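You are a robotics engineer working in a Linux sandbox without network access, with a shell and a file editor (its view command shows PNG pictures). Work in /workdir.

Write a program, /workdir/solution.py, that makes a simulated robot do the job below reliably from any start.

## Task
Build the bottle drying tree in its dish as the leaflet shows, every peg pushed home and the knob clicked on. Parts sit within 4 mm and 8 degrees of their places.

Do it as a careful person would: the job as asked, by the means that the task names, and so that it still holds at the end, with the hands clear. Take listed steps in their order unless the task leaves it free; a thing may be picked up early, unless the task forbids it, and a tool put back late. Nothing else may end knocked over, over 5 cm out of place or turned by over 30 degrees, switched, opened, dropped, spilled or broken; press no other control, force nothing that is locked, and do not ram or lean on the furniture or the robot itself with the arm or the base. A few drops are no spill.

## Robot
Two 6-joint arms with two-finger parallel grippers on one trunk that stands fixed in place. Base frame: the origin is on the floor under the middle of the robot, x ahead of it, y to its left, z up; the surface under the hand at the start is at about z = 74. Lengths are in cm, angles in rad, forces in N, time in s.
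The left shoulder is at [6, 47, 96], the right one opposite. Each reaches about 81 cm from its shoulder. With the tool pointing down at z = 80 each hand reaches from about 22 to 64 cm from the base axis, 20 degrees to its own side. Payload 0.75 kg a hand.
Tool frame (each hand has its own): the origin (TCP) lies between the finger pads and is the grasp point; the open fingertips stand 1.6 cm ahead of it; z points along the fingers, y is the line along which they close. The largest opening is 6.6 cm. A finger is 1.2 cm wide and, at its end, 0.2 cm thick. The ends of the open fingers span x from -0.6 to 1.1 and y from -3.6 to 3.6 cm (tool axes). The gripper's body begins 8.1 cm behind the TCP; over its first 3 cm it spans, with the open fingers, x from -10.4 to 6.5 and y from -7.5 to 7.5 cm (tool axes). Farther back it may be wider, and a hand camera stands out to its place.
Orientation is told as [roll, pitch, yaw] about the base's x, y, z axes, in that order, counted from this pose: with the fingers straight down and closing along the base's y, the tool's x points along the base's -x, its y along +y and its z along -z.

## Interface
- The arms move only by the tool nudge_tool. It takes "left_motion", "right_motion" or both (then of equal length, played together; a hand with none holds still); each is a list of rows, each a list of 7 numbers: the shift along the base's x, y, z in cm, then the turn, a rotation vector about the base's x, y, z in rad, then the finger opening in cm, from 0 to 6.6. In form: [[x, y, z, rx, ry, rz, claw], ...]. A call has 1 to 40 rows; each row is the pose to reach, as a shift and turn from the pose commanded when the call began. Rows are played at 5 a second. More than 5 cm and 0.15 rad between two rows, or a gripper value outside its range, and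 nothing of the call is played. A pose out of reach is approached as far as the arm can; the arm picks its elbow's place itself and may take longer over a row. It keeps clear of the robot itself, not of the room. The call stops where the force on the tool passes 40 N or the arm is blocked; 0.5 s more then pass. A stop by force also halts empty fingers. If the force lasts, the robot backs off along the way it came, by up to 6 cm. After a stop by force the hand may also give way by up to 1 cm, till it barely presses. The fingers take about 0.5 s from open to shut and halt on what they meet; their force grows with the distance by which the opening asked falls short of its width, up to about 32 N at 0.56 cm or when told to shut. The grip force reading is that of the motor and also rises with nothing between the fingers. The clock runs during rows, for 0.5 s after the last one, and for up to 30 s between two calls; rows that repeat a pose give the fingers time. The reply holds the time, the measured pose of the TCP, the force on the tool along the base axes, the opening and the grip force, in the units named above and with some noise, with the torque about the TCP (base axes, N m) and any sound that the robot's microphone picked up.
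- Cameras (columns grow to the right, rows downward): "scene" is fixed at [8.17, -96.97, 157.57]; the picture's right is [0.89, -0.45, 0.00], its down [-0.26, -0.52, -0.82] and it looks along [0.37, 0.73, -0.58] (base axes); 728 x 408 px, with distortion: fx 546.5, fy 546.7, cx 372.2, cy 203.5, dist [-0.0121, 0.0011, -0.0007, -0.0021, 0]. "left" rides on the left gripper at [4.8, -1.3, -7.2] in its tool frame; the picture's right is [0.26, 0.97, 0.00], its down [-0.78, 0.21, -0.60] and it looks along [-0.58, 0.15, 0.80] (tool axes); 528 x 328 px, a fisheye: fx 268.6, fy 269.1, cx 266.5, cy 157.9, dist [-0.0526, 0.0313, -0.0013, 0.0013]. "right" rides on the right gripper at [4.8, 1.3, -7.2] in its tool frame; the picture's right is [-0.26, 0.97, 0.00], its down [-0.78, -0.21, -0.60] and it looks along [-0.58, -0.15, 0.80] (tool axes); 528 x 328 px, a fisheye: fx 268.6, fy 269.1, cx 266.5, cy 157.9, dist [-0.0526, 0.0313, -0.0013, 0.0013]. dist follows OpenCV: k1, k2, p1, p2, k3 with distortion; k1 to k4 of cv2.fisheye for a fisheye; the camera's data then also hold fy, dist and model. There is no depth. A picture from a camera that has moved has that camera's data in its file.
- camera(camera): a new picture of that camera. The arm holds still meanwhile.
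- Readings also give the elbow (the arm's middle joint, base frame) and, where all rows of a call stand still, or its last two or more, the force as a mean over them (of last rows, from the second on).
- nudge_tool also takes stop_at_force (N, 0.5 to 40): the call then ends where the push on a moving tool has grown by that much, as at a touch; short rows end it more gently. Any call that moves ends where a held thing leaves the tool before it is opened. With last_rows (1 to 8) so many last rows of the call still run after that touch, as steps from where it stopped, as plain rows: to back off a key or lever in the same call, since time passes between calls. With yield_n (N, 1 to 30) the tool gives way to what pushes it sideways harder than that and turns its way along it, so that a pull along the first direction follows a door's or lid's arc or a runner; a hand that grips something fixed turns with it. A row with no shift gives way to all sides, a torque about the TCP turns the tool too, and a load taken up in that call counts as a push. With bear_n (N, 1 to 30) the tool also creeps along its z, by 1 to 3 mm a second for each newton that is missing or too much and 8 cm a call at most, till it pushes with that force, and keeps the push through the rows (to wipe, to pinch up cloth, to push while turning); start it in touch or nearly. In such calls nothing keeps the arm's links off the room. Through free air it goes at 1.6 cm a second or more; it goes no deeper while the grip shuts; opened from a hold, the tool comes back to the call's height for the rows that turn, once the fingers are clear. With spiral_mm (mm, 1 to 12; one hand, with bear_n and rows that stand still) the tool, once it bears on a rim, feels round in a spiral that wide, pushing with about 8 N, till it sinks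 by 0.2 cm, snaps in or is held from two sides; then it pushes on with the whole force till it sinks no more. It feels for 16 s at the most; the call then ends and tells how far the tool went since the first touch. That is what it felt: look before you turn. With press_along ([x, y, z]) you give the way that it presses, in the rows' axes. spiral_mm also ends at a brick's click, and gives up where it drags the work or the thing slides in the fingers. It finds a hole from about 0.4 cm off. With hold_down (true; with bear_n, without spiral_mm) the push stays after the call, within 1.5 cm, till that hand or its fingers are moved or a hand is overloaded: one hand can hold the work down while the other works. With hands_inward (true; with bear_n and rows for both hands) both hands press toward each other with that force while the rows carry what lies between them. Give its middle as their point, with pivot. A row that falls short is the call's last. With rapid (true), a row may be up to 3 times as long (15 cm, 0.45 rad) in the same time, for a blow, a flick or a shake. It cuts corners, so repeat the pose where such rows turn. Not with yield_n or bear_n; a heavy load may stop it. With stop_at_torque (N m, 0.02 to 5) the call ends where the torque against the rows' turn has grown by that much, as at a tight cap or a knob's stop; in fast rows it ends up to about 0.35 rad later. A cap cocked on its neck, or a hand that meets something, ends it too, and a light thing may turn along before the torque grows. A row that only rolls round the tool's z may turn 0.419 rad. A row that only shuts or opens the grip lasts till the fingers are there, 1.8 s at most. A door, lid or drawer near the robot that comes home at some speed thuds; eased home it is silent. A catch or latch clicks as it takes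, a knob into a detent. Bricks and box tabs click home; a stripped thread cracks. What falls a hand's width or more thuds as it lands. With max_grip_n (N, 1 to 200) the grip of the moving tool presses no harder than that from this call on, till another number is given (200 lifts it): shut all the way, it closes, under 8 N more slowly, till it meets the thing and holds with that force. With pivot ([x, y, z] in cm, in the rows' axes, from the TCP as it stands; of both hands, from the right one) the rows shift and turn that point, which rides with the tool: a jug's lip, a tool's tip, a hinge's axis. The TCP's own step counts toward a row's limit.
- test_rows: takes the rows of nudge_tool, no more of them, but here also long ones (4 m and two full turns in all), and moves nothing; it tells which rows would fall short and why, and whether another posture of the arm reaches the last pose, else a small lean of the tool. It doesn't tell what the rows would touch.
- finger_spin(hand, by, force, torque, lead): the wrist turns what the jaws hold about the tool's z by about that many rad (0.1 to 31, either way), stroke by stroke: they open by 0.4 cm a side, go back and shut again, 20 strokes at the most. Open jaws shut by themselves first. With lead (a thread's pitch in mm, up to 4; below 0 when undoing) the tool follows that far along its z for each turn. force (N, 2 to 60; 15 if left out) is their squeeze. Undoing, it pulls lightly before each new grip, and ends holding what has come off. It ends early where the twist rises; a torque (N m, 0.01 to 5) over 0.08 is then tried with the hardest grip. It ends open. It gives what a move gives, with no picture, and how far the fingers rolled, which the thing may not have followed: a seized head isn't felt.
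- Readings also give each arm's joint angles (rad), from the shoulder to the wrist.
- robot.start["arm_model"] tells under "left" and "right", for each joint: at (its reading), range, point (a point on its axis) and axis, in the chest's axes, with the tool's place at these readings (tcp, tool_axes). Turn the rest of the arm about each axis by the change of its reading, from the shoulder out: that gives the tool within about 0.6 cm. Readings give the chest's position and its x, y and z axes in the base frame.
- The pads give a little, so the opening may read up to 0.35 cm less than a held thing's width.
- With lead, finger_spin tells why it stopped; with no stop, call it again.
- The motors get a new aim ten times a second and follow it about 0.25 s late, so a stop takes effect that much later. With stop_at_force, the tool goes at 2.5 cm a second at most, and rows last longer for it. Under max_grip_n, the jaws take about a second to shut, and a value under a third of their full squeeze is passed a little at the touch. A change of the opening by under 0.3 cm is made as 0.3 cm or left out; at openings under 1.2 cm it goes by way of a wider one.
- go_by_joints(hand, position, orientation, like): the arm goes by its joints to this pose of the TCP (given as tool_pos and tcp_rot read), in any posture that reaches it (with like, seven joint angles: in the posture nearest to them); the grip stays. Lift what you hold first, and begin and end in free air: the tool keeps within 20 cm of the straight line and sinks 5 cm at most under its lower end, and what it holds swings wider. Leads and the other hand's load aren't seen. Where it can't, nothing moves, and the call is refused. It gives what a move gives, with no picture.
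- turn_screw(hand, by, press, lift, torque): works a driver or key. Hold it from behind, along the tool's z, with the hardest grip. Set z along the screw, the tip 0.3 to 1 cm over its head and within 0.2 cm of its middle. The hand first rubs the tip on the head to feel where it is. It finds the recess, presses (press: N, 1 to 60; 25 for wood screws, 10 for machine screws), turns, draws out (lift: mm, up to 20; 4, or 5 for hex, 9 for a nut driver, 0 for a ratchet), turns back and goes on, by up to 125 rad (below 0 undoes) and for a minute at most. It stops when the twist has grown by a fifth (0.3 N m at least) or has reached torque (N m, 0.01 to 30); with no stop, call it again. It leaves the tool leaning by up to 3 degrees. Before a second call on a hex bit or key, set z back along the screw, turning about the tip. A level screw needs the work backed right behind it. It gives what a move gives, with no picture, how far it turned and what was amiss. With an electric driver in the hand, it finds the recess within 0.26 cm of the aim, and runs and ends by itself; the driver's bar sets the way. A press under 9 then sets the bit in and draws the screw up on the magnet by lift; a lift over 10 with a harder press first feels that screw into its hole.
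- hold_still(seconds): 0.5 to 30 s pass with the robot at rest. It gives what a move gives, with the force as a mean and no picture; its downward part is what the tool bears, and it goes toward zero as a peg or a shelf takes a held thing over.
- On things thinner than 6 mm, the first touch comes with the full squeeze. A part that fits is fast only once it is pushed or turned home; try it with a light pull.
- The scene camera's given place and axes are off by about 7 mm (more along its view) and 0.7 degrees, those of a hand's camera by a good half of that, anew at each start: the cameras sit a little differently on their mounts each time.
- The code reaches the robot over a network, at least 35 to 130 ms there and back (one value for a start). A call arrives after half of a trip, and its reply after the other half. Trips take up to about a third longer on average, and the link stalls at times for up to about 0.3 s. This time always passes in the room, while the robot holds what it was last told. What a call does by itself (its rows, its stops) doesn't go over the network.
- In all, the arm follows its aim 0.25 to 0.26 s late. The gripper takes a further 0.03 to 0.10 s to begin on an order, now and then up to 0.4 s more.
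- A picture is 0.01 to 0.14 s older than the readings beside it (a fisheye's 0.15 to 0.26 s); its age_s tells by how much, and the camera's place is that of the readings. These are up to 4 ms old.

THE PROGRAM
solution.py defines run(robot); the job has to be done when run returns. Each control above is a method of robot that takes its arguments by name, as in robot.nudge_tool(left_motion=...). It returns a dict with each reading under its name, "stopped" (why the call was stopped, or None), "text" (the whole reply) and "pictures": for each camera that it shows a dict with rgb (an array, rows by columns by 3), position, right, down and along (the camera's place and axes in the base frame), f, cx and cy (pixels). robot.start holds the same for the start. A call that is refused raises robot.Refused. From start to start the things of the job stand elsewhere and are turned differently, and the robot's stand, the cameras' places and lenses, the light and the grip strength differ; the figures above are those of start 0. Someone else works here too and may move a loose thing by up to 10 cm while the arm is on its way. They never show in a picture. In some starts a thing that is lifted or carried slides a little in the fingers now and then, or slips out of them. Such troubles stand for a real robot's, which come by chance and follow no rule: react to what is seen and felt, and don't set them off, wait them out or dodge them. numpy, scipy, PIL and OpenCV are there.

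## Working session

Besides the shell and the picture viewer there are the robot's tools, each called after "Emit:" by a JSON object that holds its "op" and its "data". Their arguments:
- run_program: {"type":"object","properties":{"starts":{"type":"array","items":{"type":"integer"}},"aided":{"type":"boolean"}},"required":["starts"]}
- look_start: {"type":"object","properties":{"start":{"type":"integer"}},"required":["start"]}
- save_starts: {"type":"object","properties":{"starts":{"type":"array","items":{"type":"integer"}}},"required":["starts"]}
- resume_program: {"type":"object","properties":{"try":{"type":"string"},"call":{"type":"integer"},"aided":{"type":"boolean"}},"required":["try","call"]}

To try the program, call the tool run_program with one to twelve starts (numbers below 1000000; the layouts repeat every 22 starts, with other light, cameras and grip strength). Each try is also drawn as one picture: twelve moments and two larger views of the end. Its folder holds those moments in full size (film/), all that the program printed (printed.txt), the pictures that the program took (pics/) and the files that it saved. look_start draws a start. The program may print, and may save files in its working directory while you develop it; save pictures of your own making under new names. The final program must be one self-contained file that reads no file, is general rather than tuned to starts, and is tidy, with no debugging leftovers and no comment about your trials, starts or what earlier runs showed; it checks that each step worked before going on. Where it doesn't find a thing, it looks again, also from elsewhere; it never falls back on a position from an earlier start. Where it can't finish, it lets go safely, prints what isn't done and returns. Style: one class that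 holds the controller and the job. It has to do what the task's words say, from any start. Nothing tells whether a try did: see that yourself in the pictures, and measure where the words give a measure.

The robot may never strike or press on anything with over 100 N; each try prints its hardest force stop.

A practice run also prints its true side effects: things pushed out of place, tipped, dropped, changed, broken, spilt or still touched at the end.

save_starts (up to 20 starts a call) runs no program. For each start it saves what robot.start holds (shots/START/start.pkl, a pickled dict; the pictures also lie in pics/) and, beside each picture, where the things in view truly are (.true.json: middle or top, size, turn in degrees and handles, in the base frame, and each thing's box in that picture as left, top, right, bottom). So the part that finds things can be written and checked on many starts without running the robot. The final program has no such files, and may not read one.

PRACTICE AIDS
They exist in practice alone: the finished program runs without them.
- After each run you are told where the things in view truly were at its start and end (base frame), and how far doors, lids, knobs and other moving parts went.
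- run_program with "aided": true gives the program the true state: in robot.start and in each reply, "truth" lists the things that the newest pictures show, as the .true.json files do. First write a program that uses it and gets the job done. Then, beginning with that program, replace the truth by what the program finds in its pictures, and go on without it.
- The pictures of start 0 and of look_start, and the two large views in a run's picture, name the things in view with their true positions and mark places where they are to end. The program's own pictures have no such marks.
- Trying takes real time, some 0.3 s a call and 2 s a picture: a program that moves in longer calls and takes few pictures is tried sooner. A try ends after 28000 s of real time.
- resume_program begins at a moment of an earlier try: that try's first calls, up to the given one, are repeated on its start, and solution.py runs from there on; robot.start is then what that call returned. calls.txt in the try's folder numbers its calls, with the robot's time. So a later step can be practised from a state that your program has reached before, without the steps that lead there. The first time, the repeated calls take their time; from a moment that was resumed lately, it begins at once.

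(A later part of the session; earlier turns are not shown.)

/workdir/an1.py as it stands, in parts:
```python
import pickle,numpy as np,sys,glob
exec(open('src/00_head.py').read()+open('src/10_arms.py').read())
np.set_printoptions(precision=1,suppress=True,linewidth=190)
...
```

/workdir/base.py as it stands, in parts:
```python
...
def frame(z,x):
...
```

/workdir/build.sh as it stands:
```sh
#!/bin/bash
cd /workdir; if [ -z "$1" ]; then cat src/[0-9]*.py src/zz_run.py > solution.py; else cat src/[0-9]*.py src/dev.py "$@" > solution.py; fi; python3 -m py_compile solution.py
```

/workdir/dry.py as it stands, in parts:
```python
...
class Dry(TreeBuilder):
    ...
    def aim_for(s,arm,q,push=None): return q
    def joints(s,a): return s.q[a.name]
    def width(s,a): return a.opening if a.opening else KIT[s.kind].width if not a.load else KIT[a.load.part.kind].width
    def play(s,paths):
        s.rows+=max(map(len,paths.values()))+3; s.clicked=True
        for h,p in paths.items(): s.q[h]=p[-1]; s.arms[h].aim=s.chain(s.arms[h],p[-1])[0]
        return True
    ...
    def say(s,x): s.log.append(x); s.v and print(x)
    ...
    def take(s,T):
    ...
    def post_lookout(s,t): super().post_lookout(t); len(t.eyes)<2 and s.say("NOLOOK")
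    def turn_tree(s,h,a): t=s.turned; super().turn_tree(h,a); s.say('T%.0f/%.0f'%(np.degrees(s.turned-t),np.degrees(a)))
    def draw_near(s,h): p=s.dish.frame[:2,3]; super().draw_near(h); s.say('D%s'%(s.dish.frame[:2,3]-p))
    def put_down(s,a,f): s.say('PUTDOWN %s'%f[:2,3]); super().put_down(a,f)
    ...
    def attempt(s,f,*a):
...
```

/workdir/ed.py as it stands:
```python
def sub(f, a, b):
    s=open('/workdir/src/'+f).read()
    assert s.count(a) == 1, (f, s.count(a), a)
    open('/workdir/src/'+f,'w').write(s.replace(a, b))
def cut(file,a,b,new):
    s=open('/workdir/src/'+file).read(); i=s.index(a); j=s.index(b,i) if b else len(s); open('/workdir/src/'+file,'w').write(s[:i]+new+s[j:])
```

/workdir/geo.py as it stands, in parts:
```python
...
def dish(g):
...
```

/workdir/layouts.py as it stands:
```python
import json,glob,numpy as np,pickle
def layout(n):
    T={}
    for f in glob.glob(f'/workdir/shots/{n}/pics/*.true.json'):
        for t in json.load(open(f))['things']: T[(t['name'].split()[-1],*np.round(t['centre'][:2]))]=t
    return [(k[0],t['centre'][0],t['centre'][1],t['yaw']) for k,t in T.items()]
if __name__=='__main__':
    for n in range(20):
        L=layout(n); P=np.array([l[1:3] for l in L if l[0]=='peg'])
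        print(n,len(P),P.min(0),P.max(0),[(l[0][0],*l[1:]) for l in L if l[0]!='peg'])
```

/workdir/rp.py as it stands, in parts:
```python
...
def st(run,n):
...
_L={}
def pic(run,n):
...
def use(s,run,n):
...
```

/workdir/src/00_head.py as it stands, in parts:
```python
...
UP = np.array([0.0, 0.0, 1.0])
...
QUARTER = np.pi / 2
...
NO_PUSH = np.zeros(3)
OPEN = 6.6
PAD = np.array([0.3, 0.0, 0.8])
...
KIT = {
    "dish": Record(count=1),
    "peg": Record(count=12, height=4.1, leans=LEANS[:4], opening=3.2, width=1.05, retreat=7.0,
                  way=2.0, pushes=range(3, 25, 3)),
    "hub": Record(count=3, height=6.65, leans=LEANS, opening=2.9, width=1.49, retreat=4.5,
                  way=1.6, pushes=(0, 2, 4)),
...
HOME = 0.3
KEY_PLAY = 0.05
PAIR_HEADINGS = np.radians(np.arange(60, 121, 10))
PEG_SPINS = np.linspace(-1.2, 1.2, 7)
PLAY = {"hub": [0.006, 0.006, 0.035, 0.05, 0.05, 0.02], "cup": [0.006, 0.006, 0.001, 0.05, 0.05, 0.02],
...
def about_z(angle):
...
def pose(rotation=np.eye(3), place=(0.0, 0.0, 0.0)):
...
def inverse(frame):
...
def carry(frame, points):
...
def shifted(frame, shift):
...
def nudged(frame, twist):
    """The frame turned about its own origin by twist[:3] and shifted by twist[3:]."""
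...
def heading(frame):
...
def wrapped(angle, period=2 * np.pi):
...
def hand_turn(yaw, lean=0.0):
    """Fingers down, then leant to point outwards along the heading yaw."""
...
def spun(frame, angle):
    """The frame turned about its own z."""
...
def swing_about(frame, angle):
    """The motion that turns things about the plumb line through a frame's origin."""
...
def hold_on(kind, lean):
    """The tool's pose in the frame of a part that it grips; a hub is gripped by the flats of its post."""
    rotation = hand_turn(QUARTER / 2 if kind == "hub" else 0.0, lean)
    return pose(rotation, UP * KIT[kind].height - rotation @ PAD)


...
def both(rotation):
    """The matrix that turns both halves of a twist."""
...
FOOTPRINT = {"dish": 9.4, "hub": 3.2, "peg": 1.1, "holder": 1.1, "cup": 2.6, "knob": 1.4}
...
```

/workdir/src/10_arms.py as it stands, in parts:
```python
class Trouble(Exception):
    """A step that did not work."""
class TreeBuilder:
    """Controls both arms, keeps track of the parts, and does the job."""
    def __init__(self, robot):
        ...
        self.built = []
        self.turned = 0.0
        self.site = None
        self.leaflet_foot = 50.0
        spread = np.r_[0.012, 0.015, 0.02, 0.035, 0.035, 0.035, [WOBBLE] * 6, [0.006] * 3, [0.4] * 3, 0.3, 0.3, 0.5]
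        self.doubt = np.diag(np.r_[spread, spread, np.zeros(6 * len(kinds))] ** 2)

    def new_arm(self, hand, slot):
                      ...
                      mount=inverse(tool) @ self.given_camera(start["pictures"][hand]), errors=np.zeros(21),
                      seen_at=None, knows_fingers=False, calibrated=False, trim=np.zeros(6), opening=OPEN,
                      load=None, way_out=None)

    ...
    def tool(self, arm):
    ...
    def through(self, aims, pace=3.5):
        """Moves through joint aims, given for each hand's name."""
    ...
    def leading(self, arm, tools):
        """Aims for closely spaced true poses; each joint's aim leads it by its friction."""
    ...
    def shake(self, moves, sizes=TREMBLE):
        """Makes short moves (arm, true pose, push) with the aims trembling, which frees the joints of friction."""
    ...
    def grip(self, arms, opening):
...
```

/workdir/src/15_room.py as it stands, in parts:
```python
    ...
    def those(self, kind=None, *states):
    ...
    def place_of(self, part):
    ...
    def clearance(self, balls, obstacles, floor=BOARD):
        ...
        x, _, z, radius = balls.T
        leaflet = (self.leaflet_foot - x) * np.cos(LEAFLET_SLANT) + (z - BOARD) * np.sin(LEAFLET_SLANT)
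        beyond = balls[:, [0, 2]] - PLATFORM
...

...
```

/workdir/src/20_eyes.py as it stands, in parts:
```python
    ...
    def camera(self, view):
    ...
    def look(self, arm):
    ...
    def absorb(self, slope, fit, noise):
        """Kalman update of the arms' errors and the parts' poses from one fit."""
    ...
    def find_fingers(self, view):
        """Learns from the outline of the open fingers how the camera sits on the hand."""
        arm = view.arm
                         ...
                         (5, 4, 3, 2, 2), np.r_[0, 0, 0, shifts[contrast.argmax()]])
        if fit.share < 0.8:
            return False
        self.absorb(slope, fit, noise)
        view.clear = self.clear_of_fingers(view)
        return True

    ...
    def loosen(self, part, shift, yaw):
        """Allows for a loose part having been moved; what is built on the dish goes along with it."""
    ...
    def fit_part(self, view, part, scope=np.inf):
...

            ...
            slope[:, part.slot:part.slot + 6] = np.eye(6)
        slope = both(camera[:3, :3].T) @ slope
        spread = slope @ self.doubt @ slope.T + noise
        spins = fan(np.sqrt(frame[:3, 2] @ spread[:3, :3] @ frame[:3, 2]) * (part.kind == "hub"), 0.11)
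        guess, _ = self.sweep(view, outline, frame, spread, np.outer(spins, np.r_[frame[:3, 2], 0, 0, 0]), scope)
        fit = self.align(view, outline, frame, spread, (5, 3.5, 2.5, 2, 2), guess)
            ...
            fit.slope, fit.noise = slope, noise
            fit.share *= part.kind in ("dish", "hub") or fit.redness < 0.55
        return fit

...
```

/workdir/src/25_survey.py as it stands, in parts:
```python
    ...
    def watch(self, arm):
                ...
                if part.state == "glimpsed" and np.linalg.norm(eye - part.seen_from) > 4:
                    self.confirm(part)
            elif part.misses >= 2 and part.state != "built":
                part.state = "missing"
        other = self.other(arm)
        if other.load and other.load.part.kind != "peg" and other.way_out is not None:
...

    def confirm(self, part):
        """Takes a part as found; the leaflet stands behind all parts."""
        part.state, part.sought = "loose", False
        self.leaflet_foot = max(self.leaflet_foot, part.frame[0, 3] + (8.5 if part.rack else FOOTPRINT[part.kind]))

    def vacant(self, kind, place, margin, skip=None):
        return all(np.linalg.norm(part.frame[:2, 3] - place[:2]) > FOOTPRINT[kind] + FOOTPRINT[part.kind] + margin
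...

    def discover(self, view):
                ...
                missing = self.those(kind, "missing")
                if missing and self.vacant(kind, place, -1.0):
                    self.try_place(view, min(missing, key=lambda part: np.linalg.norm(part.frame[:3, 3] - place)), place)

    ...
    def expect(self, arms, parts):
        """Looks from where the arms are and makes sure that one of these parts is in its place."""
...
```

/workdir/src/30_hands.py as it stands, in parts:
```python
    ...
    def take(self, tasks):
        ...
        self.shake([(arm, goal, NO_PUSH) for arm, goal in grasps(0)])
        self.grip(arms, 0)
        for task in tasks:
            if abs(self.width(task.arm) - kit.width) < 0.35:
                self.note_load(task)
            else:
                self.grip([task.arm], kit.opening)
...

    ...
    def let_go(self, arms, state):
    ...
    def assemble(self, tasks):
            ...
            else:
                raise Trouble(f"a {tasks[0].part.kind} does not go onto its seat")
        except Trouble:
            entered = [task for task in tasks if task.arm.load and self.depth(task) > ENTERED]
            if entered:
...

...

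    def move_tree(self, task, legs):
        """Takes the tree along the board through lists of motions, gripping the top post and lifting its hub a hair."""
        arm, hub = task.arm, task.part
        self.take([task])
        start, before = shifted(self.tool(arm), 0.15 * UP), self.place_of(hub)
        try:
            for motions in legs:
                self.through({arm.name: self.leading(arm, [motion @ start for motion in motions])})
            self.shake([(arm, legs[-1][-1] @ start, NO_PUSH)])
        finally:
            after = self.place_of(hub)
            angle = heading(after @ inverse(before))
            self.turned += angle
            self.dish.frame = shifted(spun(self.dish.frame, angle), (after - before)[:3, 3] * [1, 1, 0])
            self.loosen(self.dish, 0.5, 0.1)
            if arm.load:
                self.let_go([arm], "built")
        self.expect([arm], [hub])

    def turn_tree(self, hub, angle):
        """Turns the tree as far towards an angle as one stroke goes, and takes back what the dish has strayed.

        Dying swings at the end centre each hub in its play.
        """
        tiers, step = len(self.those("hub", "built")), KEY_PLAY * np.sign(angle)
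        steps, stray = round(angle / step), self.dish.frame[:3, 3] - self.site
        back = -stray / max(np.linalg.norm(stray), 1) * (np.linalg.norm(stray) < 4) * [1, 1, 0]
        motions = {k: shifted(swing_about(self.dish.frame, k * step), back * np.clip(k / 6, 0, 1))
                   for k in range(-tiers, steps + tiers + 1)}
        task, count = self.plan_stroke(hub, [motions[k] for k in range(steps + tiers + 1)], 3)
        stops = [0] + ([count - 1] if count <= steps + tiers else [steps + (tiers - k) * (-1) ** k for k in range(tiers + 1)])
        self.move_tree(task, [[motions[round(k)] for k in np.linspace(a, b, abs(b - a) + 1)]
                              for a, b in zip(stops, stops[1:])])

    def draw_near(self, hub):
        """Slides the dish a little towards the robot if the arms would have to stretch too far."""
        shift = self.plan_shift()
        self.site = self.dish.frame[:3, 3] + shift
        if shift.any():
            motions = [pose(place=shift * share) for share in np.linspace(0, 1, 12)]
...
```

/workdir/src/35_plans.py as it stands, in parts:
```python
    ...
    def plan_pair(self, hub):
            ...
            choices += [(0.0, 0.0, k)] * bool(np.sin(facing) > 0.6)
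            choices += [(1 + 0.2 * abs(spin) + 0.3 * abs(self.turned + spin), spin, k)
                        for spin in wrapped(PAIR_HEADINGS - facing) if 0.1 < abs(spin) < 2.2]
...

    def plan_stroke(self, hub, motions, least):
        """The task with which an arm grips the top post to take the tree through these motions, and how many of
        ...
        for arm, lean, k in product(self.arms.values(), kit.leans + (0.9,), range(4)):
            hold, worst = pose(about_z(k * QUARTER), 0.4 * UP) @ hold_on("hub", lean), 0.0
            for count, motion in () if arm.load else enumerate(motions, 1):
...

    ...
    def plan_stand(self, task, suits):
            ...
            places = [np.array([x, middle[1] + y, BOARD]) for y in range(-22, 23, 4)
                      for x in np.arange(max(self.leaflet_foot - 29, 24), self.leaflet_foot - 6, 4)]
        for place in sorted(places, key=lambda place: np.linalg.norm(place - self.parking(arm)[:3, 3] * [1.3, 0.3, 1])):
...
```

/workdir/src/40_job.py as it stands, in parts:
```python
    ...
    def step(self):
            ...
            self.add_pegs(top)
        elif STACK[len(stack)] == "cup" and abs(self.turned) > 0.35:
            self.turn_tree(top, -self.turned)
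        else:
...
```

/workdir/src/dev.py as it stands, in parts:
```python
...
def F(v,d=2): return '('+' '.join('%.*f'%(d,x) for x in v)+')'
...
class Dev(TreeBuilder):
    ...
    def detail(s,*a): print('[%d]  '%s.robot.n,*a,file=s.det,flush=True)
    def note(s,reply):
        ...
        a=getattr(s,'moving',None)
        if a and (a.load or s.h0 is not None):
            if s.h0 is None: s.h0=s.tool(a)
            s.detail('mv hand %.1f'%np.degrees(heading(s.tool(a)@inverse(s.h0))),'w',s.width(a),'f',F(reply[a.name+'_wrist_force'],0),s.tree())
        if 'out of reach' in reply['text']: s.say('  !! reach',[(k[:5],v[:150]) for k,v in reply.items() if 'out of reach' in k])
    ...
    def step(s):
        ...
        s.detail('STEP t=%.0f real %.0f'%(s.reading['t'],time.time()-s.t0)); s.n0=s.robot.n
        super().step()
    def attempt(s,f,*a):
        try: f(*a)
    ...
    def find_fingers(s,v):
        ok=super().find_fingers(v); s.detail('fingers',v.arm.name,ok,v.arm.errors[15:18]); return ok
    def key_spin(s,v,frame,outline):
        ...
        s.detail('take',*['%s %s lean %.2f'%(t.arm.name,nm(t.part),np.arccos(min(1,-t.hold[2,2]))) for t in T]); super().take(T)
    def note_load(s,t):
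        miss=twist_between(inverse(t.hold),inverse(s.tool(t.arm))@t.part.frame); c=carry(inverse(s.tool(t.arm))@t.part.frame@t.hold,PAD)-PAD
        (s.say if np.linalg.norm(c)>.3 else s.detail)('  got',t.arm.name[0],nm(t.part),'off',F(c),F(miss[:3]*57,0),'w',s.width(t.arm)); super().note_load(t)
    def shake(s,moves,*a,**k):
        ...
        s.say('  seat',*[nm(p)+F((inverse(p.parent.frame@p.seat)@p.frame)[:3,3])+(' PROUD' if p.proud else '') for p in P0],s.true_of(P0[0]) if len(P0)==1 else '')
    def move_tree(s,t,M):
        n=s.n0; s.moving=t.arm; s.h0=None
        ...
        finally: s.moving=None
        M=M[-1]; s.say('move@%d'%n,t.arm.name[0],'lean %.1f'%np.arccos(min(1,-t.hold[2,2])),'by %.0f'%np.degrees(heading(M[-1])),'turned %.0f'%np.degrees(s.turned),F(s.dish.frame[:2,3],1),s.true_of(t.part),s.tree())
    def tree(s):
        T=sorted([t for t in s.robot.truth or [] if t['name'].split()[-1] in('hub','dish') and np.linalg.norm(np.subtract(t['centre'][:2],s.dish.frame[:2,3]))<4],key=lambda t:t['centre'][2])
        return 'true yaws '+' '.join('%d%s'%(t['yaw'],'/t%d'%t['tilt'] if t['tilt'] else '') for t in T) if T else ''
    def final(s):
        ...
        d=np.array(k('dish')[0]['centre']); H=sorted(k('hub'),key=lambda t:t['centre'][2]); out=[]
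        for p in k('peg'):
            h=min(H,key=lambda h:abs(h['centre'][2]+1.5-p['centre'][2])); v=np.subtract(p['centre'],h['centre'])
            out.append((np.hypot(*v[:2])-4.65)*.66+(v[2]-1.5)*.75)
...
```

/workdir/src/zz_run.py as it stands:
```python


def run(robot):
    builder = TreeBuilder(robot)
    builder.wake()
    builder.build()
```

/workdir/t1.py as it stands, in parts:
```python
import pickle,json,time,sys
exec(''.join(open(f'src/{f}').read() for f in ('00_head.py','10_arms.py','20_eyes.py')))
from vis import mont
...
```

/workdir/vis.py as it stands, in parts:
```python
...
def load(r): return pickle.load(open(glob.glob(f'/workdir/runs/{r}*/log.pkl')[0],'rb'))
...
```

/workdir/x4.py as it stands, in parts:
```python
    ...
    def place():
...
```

```bash
cd /workdir && cat > t.py <<'E'
from rp import *
import vis
np.set_printoptions(precision=2,suppress=True,linewidth=170)
def trial(s,a,v):
    e,d=a.errors.copy(),s.doubt.copy(); a.errors[12:18]=0; k=slice(a.slot+12,a.slot+18); s.doubt[k]=0; s.doubt[:,k]=0; s.doubt[k,k]=np.diag([.006]*3+[.4]*3)**2
    ok=S.TreeBuilder.find_fingers(s,v); r=(ok,s.lastfit.share,a.errors[15:18].copy(),s.lastfit.places); a.errors[:],s.doubt=e,d; return r
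for run,n0 in (('025_start9',168),('025_start15',227),('025_start11',122),('025_start19',142)):
  try: s=st(run,n0)
  except Exception: s=st(run,n0-1)
  pic(run,0) if 0 else None
  import rp; rp._L[run]={m:o for m,c,k,o in pickle.load(open(f'/workdir/runs/{run}/log.pkl','rb'))}
  for h in s.arms:
    R=[]
    for n in sorted(rp._L[run])[:40]:
        a=use(s,run,n)
        if a.name!=h or s.width(a)<5: continue
        v=s.look(a); r=trial(s,a,v); R.append('%s%.2f:%s'%('' if r[0] else 'X',r[1],S.F(r[2])) if r[0] else 'X%.2f'%r[1])
    print(run,h,S.F(s.arms[h].errors[15:18]),' '.join(R[:9]))
E
python3 t.py
```

```text
025_start9 left (-0.20 0.58 0.37) 
025_start9 right (0.31 -0.10 -0.04) 
025_start15 left (0.17 -0.24 -0.60) 
025_start15 right (-0.25 -0.39 0.14) 
025_start11 left (0.65 -0.01 -0.69) 
025_start11 right (-0.53 0.10 -0.02) 
025_start19 left (0.08 -0.31 -0.36) 
025_start19 right (0.14 0.43 -0.74) 
```

```bash
cd /workdir && sed -i 's/if a.name!=h or s.width(a)<5: continue/if a.name!=h: continue\n        s.reading={**s.reading,h+"_width":6.6}/; s/\[:40\]/[:22]/' t.py && python3 t.py && python3 - <<'E'
import pickle
L=pickle.load(open('/workdir/runs/025_start9/log.pkl','rb')); print(L[0][3].keys(), L[0][3]['text'][:200])
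E
```

```text
025_start9 left (-0.20 0.58 0.37) 0.99:(-0.05 0.25 -0.29) X0.65 1.00:(-0.06 0.24 -0.30) 0.99:(-0.06 0.24 -0.28) 0.99:(-0.05 0.26 -0.29) 1.00:(-0.06 0.24 -0.28) 0.98:(-0.05 0.25 -0.29) 0.98:(-0.05 0.26 -0.29) 0.99:(-0.05 0.25 -0.29)
025_start9 right (0.31 -0.10 -0.04) 0.98:(0.32 -0.06 -0.03) 1.00:(0.32 -0.05 -0.03) 1.00:(0.32 -0.05 -0.04) 0.99:(0.32 -0.05 -0.03) 0.98:(0.32 -0.05 -0.03) 0.98:(0.32 -0.06 -0.02) 0.86:(-0.19 0.34 1.21) X0.69 0.97:(0.31 -0.04 -0.02)
025_start15 left (0.17 -0.24 -0.60) 0.98:(0.17 -0.22 -0.66) 0.93:(0.17 -0.22 -0.63) 1.00:(0.17 -0.23 -0.64) 0.98:(0.16 -0.23 -0.63) 0.91:(0.18 -0.21 -0.63) 1.00:(0.16 -0.23 -0.63) 0.98:(0.16 -0.23 -0.62) 0.97:(0.17 -0.23 -0.64) 1.00:(0.16 -0.23 -0.63)
025_start15 right (-0.25 -0.39 0.14) 1.00:(-0.24 -0.37 0.11) 0.97:(-0.24 -0.37 0.11) 0.96:(-0.25 -0.36 0.10) 0.99:(-0.24 -0.37 0.10) 0.97:(-0.25 -0.37 0.11) 0.97:(-0.24 -0.37 0.11) 0.98:(-0.25 -0.36 0.10) 0.93:(-0.24 -0.38 0.08) 0.98:(-0.24 -0.37 0.11)
025_start11 left (0.65 -0.01 -0.69) 0.96:(0.62 -0.03 -0.71) 0.95:(0.63 -0.03 -0.72) 0.97:(0.62 -0.03 -0.73) 0.96:(0.63 -0.04 -0.72) 0.94:(0.62 -0.04 -0.72) 0.94:(0.62 -0.04 -0.71) 0.99:(0.62 -0.03 -0.72) X0.39 X0.39
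025_start11 right (-0.53 0.10 -0.02) 0.98:(-0.52 0.10 -0.01) 1.00:(-0.52 0.09 -0.03) 1.00:(-0.52 0.09 -0.03) 0.99:(-0.52 0.09 -0.02) 0.98:(-0.52 0.09 -0.03) 0.95:(-0.52 0.09 -0.03) 0.97:(-0.53 0.10 -0.03) 0.99:(-0.52 0.10 -0.03)
025_start19 left (0.08 -0.31 -0.36) 0.97:(0.04 -0.33 -0.39) 0.99:(0.04 -0.32 -0.41) 0.98:(0.04 -0.34 -0.40) 1.00:(0.04 -0.34 -0.41) 0.96:(0.04 -0.34 -0.39) 0.96:(0.03 -0.34 -0.40) 0.95:(0.04 -0.34 -0.39) 0.95:(0.03 -0.34 -0.40)
025_start19 right (0.14 0.43 -0.74) 0.97:(0.15 0.39 -0.78) 0.97:(0.14 0.39 -0.78) 0.99:(0.15 0.40 -0.79) 1.00:(0.15 0.40 -0.78) 0.99:(0.15 0.40 -0.77) 0.95:(0.15 0.39 -0.78) 0.97:(0.15 0.39 -0.78) 0.86:(0.15 0.38 -0.78) 0.94:(0.15 0.39 -0.78)
dict_keys(['stopped', 'text', 'taken', 'truth', 'pictures']) taken
```

```bash
cd /workdir && python3 - <<'E'
from ed import sub,cut
# fingers: two views have to agree
sub('10_arms.py','seen_at=None, knows_fingers=False, calibrated=False, trim=np.zeros(6), opening=OPEN,\n                      load=None, way_out=None)',
    'seen_at=None, pads_seen=[], knows_fingers=False, calibrated=False, trim=np.zeros(6),\n                      opening=OPEN, load=None, way_out=None)')
sub('20_eyes.py','how the camera sits on the hand."""','how the camera sits on the hand; two views have to agree."""')
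sub('20_eyes.py','''        if fit.share < 0.8:
            return False
        self.absorb(slope, fit, noise)
''','''        if fit.share < 0.88:
            return False
        arm.pads_seen.append(carry(nudged(frame, fit.twist), PAD))
        if not any(np.linalg.norm(pad - arm.pads_seen[-1]) < 0.12 for pad in arm.pads_seen[:-1]):
            return False
        self.absorb(slope, fit, noise)
''')
# round parts say nothing about their spin
sub('20_eyes.py','''        slope = both(camera[:3, :3].T) @ slope
        spread =''','''        slope = both(camera[:3, :3].T) @ slope
        if part.kind != "hub" and (part is not self.dish or self.built):
            slope[:3] -= np.outer(frame[:3, 2], frame[:3, 2] @ slope[:3])
        spread =''')
sub('20_eyes.py','''            fit.share *= part.kind in ("dish", "hub") or fit.redness < 0.55
''','''            fit.share *= fit.redness < 0.55 or part.kind in ("dish", "hub")
            fit.share -= 0.1 * (len(spins) > 5 and part.state == "built")
''')
sub('25_survey.py','''            elif part.misses >= 2 and part.state != "built":
                part.state = "missing"
''','''                if part.state != "built" and not self.plausible(part.kind, part.frame[:3, 3], part):
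                    part.state = "missing"
            elif part.misses >= 2 and part.state != "built":
                part.state = "missing"
            elif part.misses >= 2 and part.kind == "hub":
                part.misses = 0
                self.loosen(self.dish, 0.3, 0.3)
''')
sub('25_survey.py','''                    self.confirm(part)
''','''                    part.state, part.sought = "loose", False
''')
cut('25_survey.py','    def confirm(','    def vacant(','''    def leaflet_foot(self):
        """The leaflet stands behind the pegs' holders and the dish."""
        holders = sorted(part.frame[0, 3] for part in self.those(None, "loose") if part.rack or part.kind == "holder")
        return max([50.0, self.dish.frame[0, 3] + FOOTPRINT["dish"]] + [x + 8.5 for x in holders[-2:-1]])

    def plausible(self, kind, place, skip=None):
        """Whether a part could stand at a place: not in another of its kind, nor in the leaflet."""
        twin = any(np.linalg.norm(part.frame[:2, 3] - place[:2]) < FOOTPRINT[kind]
                   for part in self.those(kind, "glimpsed", "loose") if part is not skip)
        return not twin and (kind in ("dish", "peg") or place[0] < self.leaflet_foot() - 1)

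''')
sub('25_survey.py','if missing and self.vacant(kind, place, -1.0):','if missing and self.vacant(kind, place, -1.0) and self.plausible(kind, place):')
sub('10_arms.py','        self.leaflet_foot = 50.0\n','')
sub('15_room.py','(self.leaflet_foot - x)','(self.leaflet_foot() - x)')
sub('35_plans.py','np.arange(max(self.leaflet_foot - 29, 24), self.leaflet_foot - 6, 4)','np.arange(max(self.leaflet_foot() - 29, 24), self.leaflet_foot() - 6, 4)')
# grip
sub('00_head.py','''    rotation = hand_turn(QUARTER / 2 if kind == "hub" else 0.0, lean)
    return pose(rotation, UP * KIT[kind].height - rotation @ PAD)
''','''    yaw, ahead = (QUARTER / 2, 0.35 * lean) if kind == "hub" else (0.0, 0.0)
    return pose(hand_turn(yaw, lean), about_z(yaw) @ [ahead, 0, KIT[kind].height] - hand_turn(yaw, lean) @ PAD)
''')
sub('35_plans.py','pose(about_z(k * QUARTER), 0.4 * UP)','pose(about_z(k * QUARTER), 0.1 * UP)')
sub('30_hands.py','''        self.grip(arms, 0)
        for task in tasks:
''','''        self.grip(arms, 0)
        if any(self.width(arm) > kit.width + 0.15 for arm in arms):
            self.shake([(arm, self.tool(arm), NO_PUSH) for arm in arms])
        for task in tasks:
''')
sub('30_hands.py','''            else:
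                raise Trouble(f"a {tasks[0].part.kind} does not go onto its seat")
''','''            else:
                tasks[0].part.keyed = tasks[0].part.kind == "hub"
                self.loosen(self.dish, 0.3, 0.3)
                raise Trouble(f"a {tasks[0].part.kind} does not go onto its seat")
''')
cut('30_hands.py','    def move_tree(','    def draw_near(','''    def move_tree(self, task, legs):
        """Takes the tree along the board through lists of motions, gripping the top post and lifting its hub a hair."""
        arm, hub = task.arm, task.part
        self.take([task])
        start, before = shifted(self.tool(arm), 0.15 * UP), self.place_of(hub)
        try:
            for motions in legs:
                self.through({arm.name: self.leading(arm, [motion @ start for motion in motions])})
            end = legs[-1][-1] @ start
            self.shake([(arm, shifted(end, (start[2, 3] - end[2, 3]) * UP), NO_PUSH)])
        finally:
            after = self.place_of(hub)
            angle, yaw = heading(after @ inverse(before)), heading(self.dish.frame)
            self.dish.frame = shifted(spun(self.dish.frame, angle), (after - before)[:3, 3] * [1, 1, 0])
            self.loosen(self.dish, 0.5, 0.2)
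            if arm.load:
                self.let_go([arm], "built")
        self.expect([arm], [hub])

    def turn_tree(self, hub, angle):
        """Turns the tree as far towards an angle as one stroke goes, and takes back what the dish has strayed.

        The hand rises once the twist binds the posts in their holes, which takes weight off the dish. Dying swings
        at the end centre each hub in its play.
        """
        tiers, step = len(self.those("hub", "built")), KEY_PLAY * np.sign(angle)
        steps, stray = round(angle / step), self.dish.frame[:3, 3] - self.site
        back = -stray / max(np.linalg.norm(stray), 1) * (np.linalg.norm(stray) < 4) * [1, 1, 0]
        motions = [shifted(swing_about(self.dish.frame, k * step),
                           back * min(k / 6, 1) + UP * np.interp(k - tiers, (0, 4, 20), RISE))
                   for k in range(steps + tiers + 1)]
        task, count = self.plan_stroke(hub, motions, 3)
        stops = [0, count - 1] + [max(steps + (tiers - k) * (-1) ** k, 0) for k in range(1, tiers + 1) if count == len(motions)]
        self.move_tree(task, [[motions[round(k)] for k in np.linspace(a, b, abs(b - a) + 1)]
                              for a, b in zip(stops, stops[1:])])

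''')
sub('30_hands.py','angle, yaw = heading(after @ inverse(before)), heading(self.dish.frame)','angle = heading(after @ inverse(before))')
sub('00_head.py','KEY_PLAY = 0.05\n','KEY_PLAY = 0.05\nRISE = (0.0, 0.4, 0.75)\n')
sub('10_arms.py','        self.turned = 0.0\n','')
sub('30_hands.py','''        self.site = self.dish.frame[:3, 3] + shift
''','''        self.site = shifted(self.dish.frame, shift)
''')
sub('30_hands.py','self.dish.frame[:3, 3] - self.site\n','(self.dish.frame - self.site)[:3, 3]\n')
sub('35_plans.py','abs(self.turned + spin)','abs(self.turned() + spin)')
sub('40_job.py','''abs(self.turned) > 0.35:
            self.turn_tree(top, -self.turned)''','''abs(self.turned()) > 0.35:
            self.turn_tree(top, -self.turned())''')
sub('30_hands.py','''    def move_tree(''','''    def turned(self):
        """By how much the dish has been turned since the first hub went on."""
        return wrapped(heading(self.dish.frame) - heading(self.site))

    def move_tree(''')
sub('dev.py',"np.degrees(s.turned)","np.degrees(s.turned())")
sub('dev.py',"        if a and (a.load or s.h0 is not None):\n            if s.h0 is None: s.h0=s.tool(a)\n            s.detail('mv hand %.1f'%np.degrees(heading(s.tool(a)@inverse(s.h0))),","        if a and (a.load or s.h0 is not None):\n            if s.h0 is None: s.h0=s.t_grip\n            s.detail('mv hand %.1f z%.2f'%(np.degrees(heading(s.tool(a)@inverse(s.h0))),(s.tool(a)-s.h0)[2,3]),")
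sub('dev.py',"'w',s.width(t.arm)); super().note_load(t)","'w',s.width(t.arm)); s.t_grip=s.tool(t.arm); super().note_load(t)")
sub('dev.py',"    def note_load(","    def grip(s,A,o):\n        super().grip(A,o)\n        if o==0: s.detail('grip',[s.width(a) for a in A])\n    def note_load(")
sub('dev.py',"'%d%s'%(t['yaw'],'/t%d'%t['tilt'] if t['tilt'] else '')","'%d%s%s'%(t['yaw'],'/t%d'%t['tilt'] if t['tilt'] else '','/z%.1f'%t['centre'][2] if round(t['centre'][2],1) not in(77.1,81.1,86.5,91.9) else '')")
sub('dev.py',"        out=[]" if 0 else "        for p in k('peg'):\n","        for p in [p for p in k('peg') if np.hypot(*(p['centre']-d)[:2])<7]:\n")
sub('dev.py',"'fingers',v.arm.name,ok,","'fingers',v.arm.name,ok,len(v.arm.pads_seen),")
E
sed -i 's/p.keyed=k in(.hub.,.dish.); s.confirm(p)/p.keyed=k in("hub","dish"); p.state="loose"/; s/t=s.turned; super/t=s.turned(); super/; s/np.degrees(s.turned-t)/np.degrees(wrapped(s.turned()-t))/' dry.py
./build.sh x.py; (python3 dry.py 0 11 19 2 > d1.txt &  python3 dry.py 0 15 9 16 > d2.txt; wait); cat d1.txt d2.txt | grep -v "^[0-9]" | cut -c1-500
```

```text
   take Lh/0.8 c1.6 D[-2.5  0.1] [1.2] T32/80 T6/48 T43/43 [1.1] take Rh/0.8 c1.6 T-34/-35 [0.8] T-32/-81 T-6/-49 T-6/-44 T-37/-38 [0.7] take Lh/1.0 c0.8 T34/34 [0.5] T-23/-90 T-6/-67 T-9/-61 T-6/-53 T-6/-47 T-40/-41 [0.5] T20/89 T6/69 T6/63 T6/57 T6/52 T46/46 take Rc/1.0 c1.9 key 223 take Rk/0.8 c0.8 !!a knob does not go onto its seat@step/add_part/assemble PUTDOWN [ 42.5 -10.9] | rows 16255 pics 729 17s
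   take Rh/0.6 c0.7 D[0. 0.] [0.5] T49/70 T20/21 [0.3] take Lh/0.5 c0.3 T-43/-44 [0.2] T-49/-71 [1.2] take Lh/0.5 c0.3 [0.4] T66/83 [1.0] T-43/-43 take Rc/0.8 c1.0 key 223 take Lk/0.6 c0.6 !!a knob does not go onto its seat@step/add_part/assemble PUTDOWN [42.5 16.6] | rows 14606 pics 681 11s
   take Lh/0.6 c1.9 D[-3.8  0.2] [1.1] T54/81 [2.1] take Lh/0.5 c0.3 [0.8] T-54/-108 T-54/-54 [0.6] take Lh/0.8 c0.5 T46/45 [0.5] T57/90 T32/32 [0.5] T-29/-80 T-52/-52 take Lc/0.8 c0.9 key 223 take Lk/0.6 c0.6 !!a knob does not go onto its seat@step/add_part/assemble PUTDOWN [42.7 14.9] | rows 14975 pics 690 11s
   take Lh/0.6 c0.7 D[-2.5  2.8] [0.3] T-49/-83 T-34/-34 [0.3] take Rh/0.6 c1.0 T46/45 [0.2] T54/79 T26/25 [0.2] take Lh/0.6 c0.5 [1.1] T43/44 [0.4] T-43/-86 T-43/-43 take Rc/0.8 c0.6 key 223 take Rk/0.8 c0.7 !!a knob does not go onto its seat@step/add_part/assemble PUTDOWN [ 42.8 -12.2] | rows 14885 pics 690 12s
   take Rh/0.6 c2.8 D[-3.   2.3] [1.1] T-80/-80 [0.8] take Rh/0.5 c0.3 T46/45 [0.4] T89/89 [0.4] take Lh/0.5 c0.4 PUTDOWN [41.  10.2] take Rh/0.6 c0.8 T-46/-44 [0.3] T-72/-89 [0.9] T63/63 take Rc/0.6 c0.4 key 223 take Rk/0.6 c0.7 !!a knob does not go onto its seat@step/add_part/assemble PUTDOWN [37.  -9.8] | rows 14950 pics 687 12s
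   take Rh/0.8 c5.3 D[-3.4  1.6] [0.9] T-69/-70 [0.6] take Rh/0.5 c0.8 [1.0] T-46/-46 [0.3] take Rh/0.4 c0.2 [0.8] T89/115 [0.8] T26/26 take Rc/0.5 c0.3 key 223 take Rk/0.4 c0.5 !!a knob does not go onto its seat@step/add_part/assemble PUTDOWN [ 37.5 -19.5] | rows 14499 pics 678 10s
```

```bash
cd /workdir && sed -i 's/; s.clicked=True//; s/^    def joints(s,a)/    def home(s,p): return True\n    def joints(s,a)/' dry.py && cat > x.py <<'E'
RESUME='/workdir/runs/025_start11/st/323.pkl'
def job(s):
    global RISE
    s.site=pose(about_z(heading(s.dish.frame)),s.dish.frame[:3,3]); s.n0=0
    hub=[p for p in s.built if p.kind=='hub'][-1]
    for RISE in ((0,.4,.75),(0,0,0),(0,.6,1.0),(0,.4,.75)):
        for a in (.6,-.6):
            s.say('RISE',RISE); s.attempt(s.withdraw); s.attempt(s.turn_tree,hub,a)
E
./build.sh x.py
```

```text
(no output)
```

Emit:
{"op": "resume_program", "data": {"try": "025_start11", "call": 323, "aided": true}}

```text
start 11: the program ran to its end; ended at 578 s after 0 calls; force stops 0; side effects: none; picture: runs/026_start11/film.png
truly, at the start (base frame, cm): bottle tree dish middle [57.0, -1.0, 77.1], turned -90.0 degrees; bottle tree hub middle [61.3, 17.8, 78.5], turned 47.0 degrees; bottle peg middle [46.0, 27.5, 79.1], turned -90.0 degrees; bottle peg middle [54.5, 27.5, 79.1], turned -90.0 degrees; bottle peg middle [63.0, 27.5, 79.1], turned -90.0 degrees; bottle peg middle [46.0, 33.5, 79.1], turned -90.0 degrees; bottle tree hub middle [61.5, -18.5, 78.5], turned -90.0 degrees; bottle peg middle [54.5, 33.5, 79.1], turned -90.0 degrees; bottle peg middle [63.0, 33.5, 79.1], turned -90.0 degrees; bottle peg middle [46.0, -29.5, 79.1], turned -90.0 degrees; bottle peg middle [54.5, -29.5, 79.1], turned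 -90.0 degrees; bottle tree hub middle [49.9, 19.7, 78.5], turned 79.0 degrees; bottle peg middle [63.0, -29.5, 79.1], turned -90.0 degrees; bottle peg middle [46.0, -35.5, 79.1], turned -90.0 degrees; bottle peg middle [54.5, -35.5, 79.1], turned -90.0 degrees; bottle peg middle [63.0, -35.5, 79.1], turned -90.0 degrees
truly, at the end (base frame, cm): bottle tree dish middle [53.0, -1.7, 77.1], turned -154.0 degrees; bottle tree hub middle [53.0, -1.7, 81.1], turned -65.0 degrees; bottle peg middle [51.0, 2.6, 82.6], turned 137.0 degrees; bottle peg middle [54.6, 2.7, 88.0], turned -159.0 degrees; bottle peg middle [63.0, 27.5, 79.1], turned -90.0 degrees; bottle peg middle [46.0, 33.5, 79.1], turned -90.0 degrees; bottle tree hub middle [53.0, -1.6, 86.5], turned -110.0 degrees; bottle peg middle [57.2, 0.2, 82.6], turned -125.0 degrees; bottle peg middle [63.0, 33.5, 79.1], turned -90.0 degrees; bottle peg middle [51.4, -6.0, 88.0], turned -22.0 degrees; bottle peg middle [54.5, -29.5, 79.1], turned -90.0 degrees; bottle tree hub middle [49.9, 19.7, 78.5], turned 79.0 degrees; bottle peg middle [63.0, -29.5, 79.1], turned -90.0 degrees; bottle peg middle [54.9, -5.8, 82.6], turned -140.0 degrees; bottle peg middle [48.8, -3.6, 82.6], turned -131.0 degrees; bottle peg middle [63.0, -35.5, 79.1], turned -90.0 degrees
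Traceback (most recent call last):
  File "solution.py", line 1990, in run
    try: job(s)
         ~~~^^^
  File "solution.py", line 2002, in job
    s.say('RISE',RISE); s.attempt(s.withdraw); s.attempt(s.turn_tree,hub,a)
                                               ~~~~~~~~~^^^^^^^^^^^^^^^^^^^
  File "solution.py", line 1896, in attempt
    try: f(*a)
         ~^^^^
  File "solution.py", line 1575, in turn_tree
    task, count = self.plan_stroke(hub, motions, 3)
                  ~~~~~~~~~~~~~~~~^^^^^^^^^^^^^^^^^
  File "solution.py", line 1675, in plan_stroke
    worst = max(worst, self.effort(arm, [tool, raised(tool, -kit.retreat)], kit.opening, obstacles[count - 1]))
                       ~~~~~~~~~~~^^^^^^^^^^^^^^^^^^^^^^^^^^^^^^^^^^^^^^^^^^^^^^^^^^^^^^^^^^^^^^^^^^^^^^^^^^^^
  File "solution.py", line 613, in effort
    gap = self.clearance(balls, obstacles, floor)
  File "solution.py", line 595, in clearance
    leaflet = (self.leaflet_foot() - x) * np.cos(LEAFLET_SLANT) + (z - BOARD) * np.sin(LEAFLET_SLANT)
               ~~~~~~~~~~~~~~~~~^^
TypeError: 'numpy.float64' object is not callable
```

```bash
cd /workdir && sed -i 's/s.n0=0$/s.n0=0; del s.leaflet_foot/' x.py && ./build.sh x.py
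```

```text
(no output)
```

Emit:
{"op": "resume_program", "data": {"try": "025_start11", "call": 323, "aided": true}}

```text
start 11: the program ran to its end; ended at 611 s after 18 calls; force stops 0; side effects: none; picture: runs/027_start11/film.png
truly, at the start (base frame, cm): bottle tree dish middle [57.0, -1.0, 77.1], turned -90.0 degrees; bottle tree hub middle [61.3, 17.8, 78.5], turned 47.0 degrees; bottle peg middle [46.0, 27.5, 79.1], turned -90.0 degrees; bottle peg middle [54.5, 27.5, 79.1], turned -90.0 degrees; bottle peg middle [63.0, 27.5, 79.1], turned -90.0 degrees; bottle peg middle [46.0, 33.5, 79.1], turned -90.0 degrees; bottle tree hub middle [61.5, -18.5, 78.5], turned -90.0 degrees; bottle peg middle [54.5, 33.5, 79.1], turned -90.0 degrees; bottle peg middle [63.0, 33.5, 79.1], turned -90.0 degrees; bottle peg middle [46.0, -29.5, 79.1], turned -90.0 degrees; bottle peg middle [54.5, -29.5, 79.1], turned -90.0 degrees; bottle tree hub middle [49.9, 19.7, 78.5], turned 79.0 degrees; bottle peg middle [63.0, -29.5, 79.1], turned -90.0 degrees; bottle peg middle [46.0, -35.5, 79.1], turned -90.0 degrees; bottle peg middle [54.5, -35.5, 79.1], turned -90.0 degrees; bottle peg middle [63.0, -35.5, 79.1], turned -90.0 degrees
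truly, at the end (base frame, cm): bottle tree dish middle [53.0, -2.1, 77.1], turned -127.0 degrees; bottle tree hub middle [53.1, -2.1, 81.1], turned -37.0 degrees; bottle peg middle [49.3, 0.6, 82.6], turned 165.0 degrees; bottle peg middle [52.2, 2.4, 88.0], turned -128.0 degrees; bottle peg middle [63.0, 27.5, 79.1], turned -90.0 degrees; bottle peg middle [46.0, 33.5, 79.1], turned -90.0 degrees; bottle tree hub middle [53.0, -2.1, 86.5], turned -79.0 degrees; bottle peg middle [55.9, 1.5, 82.6], turned -96.0 degrees; bottle peg middle [63.0, 33.5, 79.1], turned -90.0 degrees; bottle peg middle [53.9, -6.7, 88.0], turned 9.0 degrees; bottle peg middle [54.5, -29.5, 79.1], turned -90.0 degrees; bottle tree hub middle [49.9, 19.7, 78.5], turned 79.0 degrees; bottle peg middle [63.0, -29.5, 79.1], turned -90.0 degrees; bottle peg middle [56.7, -4.9, 82.6], turned -111.0 degrees; bottle peg middle [50.3, -5.9, 82.6], turned -102.0 degrees; bottle peg middle [63.0, -35.5, 79.1], turned -90.0 degrees
Traceback (most recent call last):
  File "solution.py", line 1990, in run
    try: job(s)
         ~~~^^^
  File "solution.py", line 2002, in job
    s.say('RISE',RISE); s.attempt(s.withdraw); s.attempt(s.turn_tree,hub,a)
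                                               ~~~~~~~~~^^^^^^^^^^^^^^^^^^^
  File "solution.py", line 1896, in attempt
    try: f(*a)
         ~^^^^
  File "solution.py", line 1577, in turn_tree
    self.move_tree(task, [[motions[round(k)] for k in np.linspace(a, b, abs(b - a) + 1)]
    ~~~~~~~~~~~~~~^^^^^^^^^^^^^^^^^^^^^^^^^^^^^^^^^^^^^^^^^^^^^^^^^^^^^^^^^^^^^^^^^^^^^^
  File "solution.py", line 1970, in move_tree
    M=M[-1]; s.say('move@%d'%n,t.arm.name[0],'lean %.1f'%np.arccos(min(1,-t.hold[2,2])),'by %.0f'%np.degrees(heading(M[-1])),'turned %.0f'%np.degrees(s.turned()),F(s.dish.frame[:2,3],1),s.true_of(t.part),s.tree())
                                                                                                                                                      ~~~~~~~~^^
TypeError: 'numpy.float64' object is not callable
```

```bash
cd /workdir && grep -E "mv hand|move@|LOST|RISE|TROUB|got" runs/027_start11/det.txt | grep -v "w 2.[89]" | sed 's/true yaws//' | cut -c1-110
```

```text
[323] RISE (0, 0.4, 0.75)
[334]     got r hub14 off (0.02 0.02 0.09) (-0 -0 0) w 1.5
[335]   mv hand 39.6 z0.06 w 1.57 f (-4 -3 -2)  -127 -34/t1/z81.2 -76/t1/z86.6
[336]   mv hand 31.3 z0.02 w 1.51 f (7 6 -0)  -127 -37/t1 -82/t1
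[337]   mv hand 34.6 z0.76 w 1.51 f (-5 -6 -1)  -127 -36/t2/z81.2 -79/t1/z87.3
[338]   mv hand 34.4 z0.04 w 1.51 f (3 1 3)  -127 -36/t2/z81.2 -79/t2/z86.6
    s.say('RISE',RISE); s.attempt(s.withdraw); s.attempt(s.turn_tree,hub,a)
    M=M[-1]; s.say('move@%d'%n,t.arm.name[0],'lean %.1f'%np.arccos(min(1,-t.hold[2,2])),'by %.0f'%np.degrees(h
```

```bash
cd /workdir && sed -i 's/del s.leaflet_foot/del s.leaflet_foot,s.turned/' x.py && ./build.sh x.py
```

```text
(no output)
```

Emit:
{"op": "resume_program", "data": {"try": "025_start11", "call": 323, "aided": true}}

```text
start 11: the program ran to its end; ended at 800 s after 129 calls; force stops 0; side effects: none; picture: runs/028_start11/film.png
truly, at the start (base frame, cm): bottle tree dish middle [57.0, -1.0, 77.1], turned -90.0 degrees; bottle tree hub middle [61.3, 17.8, 78.5], turned 47.0 degrees; bottle peg middle [46.0, 27.5, 79.1], turned -90.0 degrees; bottle peg middle [54.5, 27.5, 79.1], turned -90.0 degrees; bottle peg middle [63.0, 27.5, 79.1], turned -90.0 degrees; bottle peg middle [46.0, 33.5, 79.1], turned -90.0 degrees; bottle tree hub middle [61.5, -18.5, 78.5], turned -90.0 degrees; bottle peg middle [54.5, 33.5, 79.1], turned -90.0 degrees; bottle peg middle [63.0, 33.5, 79.1], turned -90.0 degrees; bottle peg middle [46.0, -29.5, 79.1], turned -90.0 degrees; bottle peg middle [54.5, -29.5, 79.1], turned -90.0 degrees; bottle tree hub middle [49.9, 19.7, 78.5], turned 79.0 degrees; bottle peg middle [63.0, -29.5, 79.1], turned -90.0 degrees; bottle peg middle [46.0, -35.5, 79.1], turned -90.0 degrees; bottle peg middle [54.5, -35.5, 79.1], turned -90.0 degrees; bottle peg middle [63.0, -35.5, 79.1], turned -90.0 degrees
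truly, at the end (base frame, cm): bottle tree dish middle [52.4, -1.6, 77.1], turned -174.0 degrees; bottle tree hub middle [52.4, -1.5, 81.1], turned -85.0 degrees; bottle peg middle [51.9, 3.1, 82.6], turned 117.0 degrees; bottle peg middle [55.4, 2.0, 88.0], turned -179.0 degrees; bottle peg middle [63.0, 27.5, 79.1], turned -90.0 degrees; bottle peg middle [46.0, 33.5, 79.1], turned -90.0 degrees; bottle tree hub middle [52.4, -1.5, 86.5], turned -131.0 degrees; bottle peg middle [57.0, -1.2, 82.6], turned -144.0 degrees; bottle peg middle [63.0, 33.5, 79.1], turned -90.0 degrees; bottle peg middle [49.3, -5.1, 88.0], turned -43.0 degrees; bottle peg middle [54.5, -29.5, 79.1], turned -90.0 degrees; bottle tree hub middle [49.9, 19.7, 78.5], turned 79.0 degrees; bottle peg middle [63.0, -29.5, 79.1], turned -90.0 degrees; bottle peg middle [52.8, -6.1, 82.6], turned -159.0 degrees; bottle peg middle [47.8, -2.0, 82.6], turned -150.0 degrees; bottle peg middle [63.0, -35.5, 79.1], turned -90.0 degrees
```

```bash
cd /workdir && grep -E "mv hand|move@|LOST|RISE|TROUB" runs/028_start11/det.txt | grep -v "w 2.[89]" | sed 's/true yaws//; s/ f (.*)//; s/ T(.*)//' | cut -c1-100
```

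```text
[323] RISE (0, 0.4, 0.75)
[334]   mv hand 39.6 z0.12 w 1.57  -129 -35/t1/z81.2 -77/t1/z86.6
[335]   mv hand 31.4 z0.06 w 1.51  -128 -37/t1 -82/t1/z86.6
[336]   mv hand 34.2 z0.38 w 1.51  -128 -36/t1 -79/t1/z86.9
[337]   mv hand 34.3 z0.01 w 1.51  -128 -36/t1 -79/t1
[340] move@0 r lean 0.5 by 34 turned 31 (53.3 -2.5)y-1  -128 -37 -80
[340] RISE (0, 0.4, 0.75)
[350]   mv hand -39.5 z0.11 w 1.51  -156 -69/t1/z81.2 -117/t1/z86.6
[351]   mv hand -31.2 z0.09 w 1.51  -156 -65/t3/z81.2 -109/t1/z86.6
[352]   mv hand -34.4 z0.52 w 1.51  -156 -66/t3/z81.2 -112/t2/z87.0
[353]   mv hand -33.7 z0.01 w 1.51  -156 -66/t2/z81.2 -113/t2/z86.6
[356] move@0 r lean 0.6 by -34 turned -2 (52.8 -1.7)y-1  -156 -66 -112
[356] RISE (0, 0, 0)
[366]   mv hand 39.3 z0.02 w 1.77  -145 -51/t1 -93/t1
[367]   mv hand 31.6 z0.01 w 1.63  -145 -53/t1 -95/t1
[368]   mv hand 33.9 z0.02 w 1.63  -144 -51/t1 -93/t1
[369]   mv hand 33.9 z-0.00 w 1.63  -144 -51/t1 -94/t1
[372] move@0 r lean 0.5 by 34 turned 13 (52.8 -2.3)y-0  -144 -54 -97
[372] RISE (0, 0, 0)
[382]   mv hand -39.1 z-0.01 w 1.54  -169 -83/t1 -130/t1
[383]   mv hand -31.1 z-0.02 w 1.53  -169 -80/t1 -125/t1
[384]   mv hand -34.2 z0.12 w 1.53  -169 -81/t1 -128/t1/z86.7
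[385]   mv hand -33.8 z-0.03 w 1.51  -169 -81/t1 -128/t1
[388] move@0 r lean 0.6 by -34 turned -17 (52.7 -1.5)y-0  -169 -81 -128
[388] RISE (0, 0.6, 1.0)
[398]   mv hand 39.3 z0.04 w 1.54  -144 -50/t1 -93/t1/z86.6
[399]   mv hand 31.3 z0.50 w 1.51  -144 -54/t3/z81.2 -99/z87.0
[400]   mv hand 33.9 z0.71 w 1.51  -144 -52/t4/z81.2 -97/z87.2
[401]   mv hand 34.2 z0.20 w 1.51  -144 -53/t1 -96/t1/z86.7
[404] move@0 r lean 0.6 by 34 turned 14 (53.2 -2.3)y0  -144 -53 -97
[404] RISE (0, 0.6, 1.0)
[414]   mv hand -39.6 z0.13 w 1.51  -173 -87/t1/z81.2 -134/t1/z86.7
[415]   mv hand -31.3 z0.16 w 1.51  -173 -82/t3/z81.2 -126/t1/z86.7
[416]   mv hand -34.2 z0.74 w 1.51  -173 -84/t5/z81.2 -129/t1/z87.3
[417]   mv hand -34.0 z0.01 w 1.51  -173 -84/t2/z81.2 -130/t2
[420] move@0 r lean 0.6 by -34 turned -19 (52.6 -1.8)y-0  -173 -84 -130
[420] RISE (0, 0.4, 0.75)
[430]   mv hand 39.3 z0.01 w 1.54  -146 -52/t1 -95/t1
[431]   mv hand 31.4 z0.46 w 1.51  -146 -56/t3/z81.2 -101/t1/z87.0
[432]   mv hand 33.7 z0.38 w 1.51  -146 -54/t3/z81.2 -98/t1/z86.9
[433]   mv hand 34.1 z0.05 w 1.51  -146 -54/t2 -98/t2
[436] move@0 r lean 0.6 by 34 turned 12 (53.4 -2.4)y-1  -146 -54 -98
[436] RISE (0, 0.4, 0.75)
[446]   mv hand -39.2 z0.05 w 1.51  -174 -87/t1/z81.2 -135/t1/z86.6
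[447]   mv hand -31.3 z0.03 w 1.51  -174 -84/t2 -127/t1/z86.6
[448]   mv hand -34.2 z0.50 w 1.51  -174 -84/t3/z81.2 -131/t1/z87.1
[449]   mv hand -34.0 z0.00 w 1.51  -174 -85/t2 -131/t2/z86.6
[452] move@0 r lean 0.6 by -34 turned -20 (52.6 -1.8)y-0  -174 -85 -131
```

```bash
cd /workdir && python3 - <<'E'
from ed import sub,cut
sub('30_hands.py','''        motions = [shifted(swing_about(self.dish.frame, k * step),
                           back * min(k / 6, 1) + UP * np.interp(k - tiers, (0, 4, 20), RISE))
                   for k in range(steps + tiers + 1)]
''','''        motions = [shifted(swing_about(self.dish.frame, k * step), back * min(k / 6, 1))
                   for k in range(steps + tiers + 1)]
''')
cut('30_hands.py','        stops = [0, count - 1]','    def draw_near(','''        stroke = [shifted(motions[k], UP * np.interp(k - tiers, (0, 4, 20), RISE)) for k in range(count)]
        stops = [max(steps + (tiers - k) * (-1) ** k, 0) for k in range(tiers + 1) if count == len(motions)]
        swings = [[motions[round(k)] for k in np.linspace(a, b, abs(b - a) + 1)] for a, b in zip(stops, stops[1:])]
        self.move_tree(task, [stroke] + swings)

''')
sub('00_head.py','RISE = (0.0, 0.4, 0.75)','RISE = (0.0, 0.6, 1.0)')
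sub('dev.py',"        super().step()\n","""        down=['%s%s t%s y%d'%(t['name'].split()[-1],F(t['centre'],1),t.get('tilt'),t['yaw']) for t in s.robot.truth or [] if t['centre'][2]<78.3 and t['name'].split()[-1] in('peg','hub') or t['name'].split()[-1] in('cup','knob','dish') and t.get('tilt',0)>20 and t['centre'][2]<80]
        if down and down!=getattr(s,'down',0): s.say('  DOWN',down); s.down=down
        super().step()
""")
E
echo "MAXTROUBLE=6; MAXREAL=3600" > x.py; ./build.sh x.py; python3 dry.py 0 3 | cut -c1-400
```

```text
3 [('d', 51, 2), ('h', 54, 18), ('h', 56, -15), ('h', 34, 6), ('c', 35, -10), ('k', 35, -1)] The drying tree is built.
   take Rh/0.6 c1.3 D[-2.1  2.4] [0.5] T63/80 [1.5] take Lh/0.4 c0.3 [0.7] T-77/-108 [1.1] take Lh/0.5 c0.3 [0.2] T-43/-76 [0.9] T57/57 take Lc/0.6 c0.9 key 223 take Lk/0.5 c0.6 | rows 4281 pics 147 9s
```

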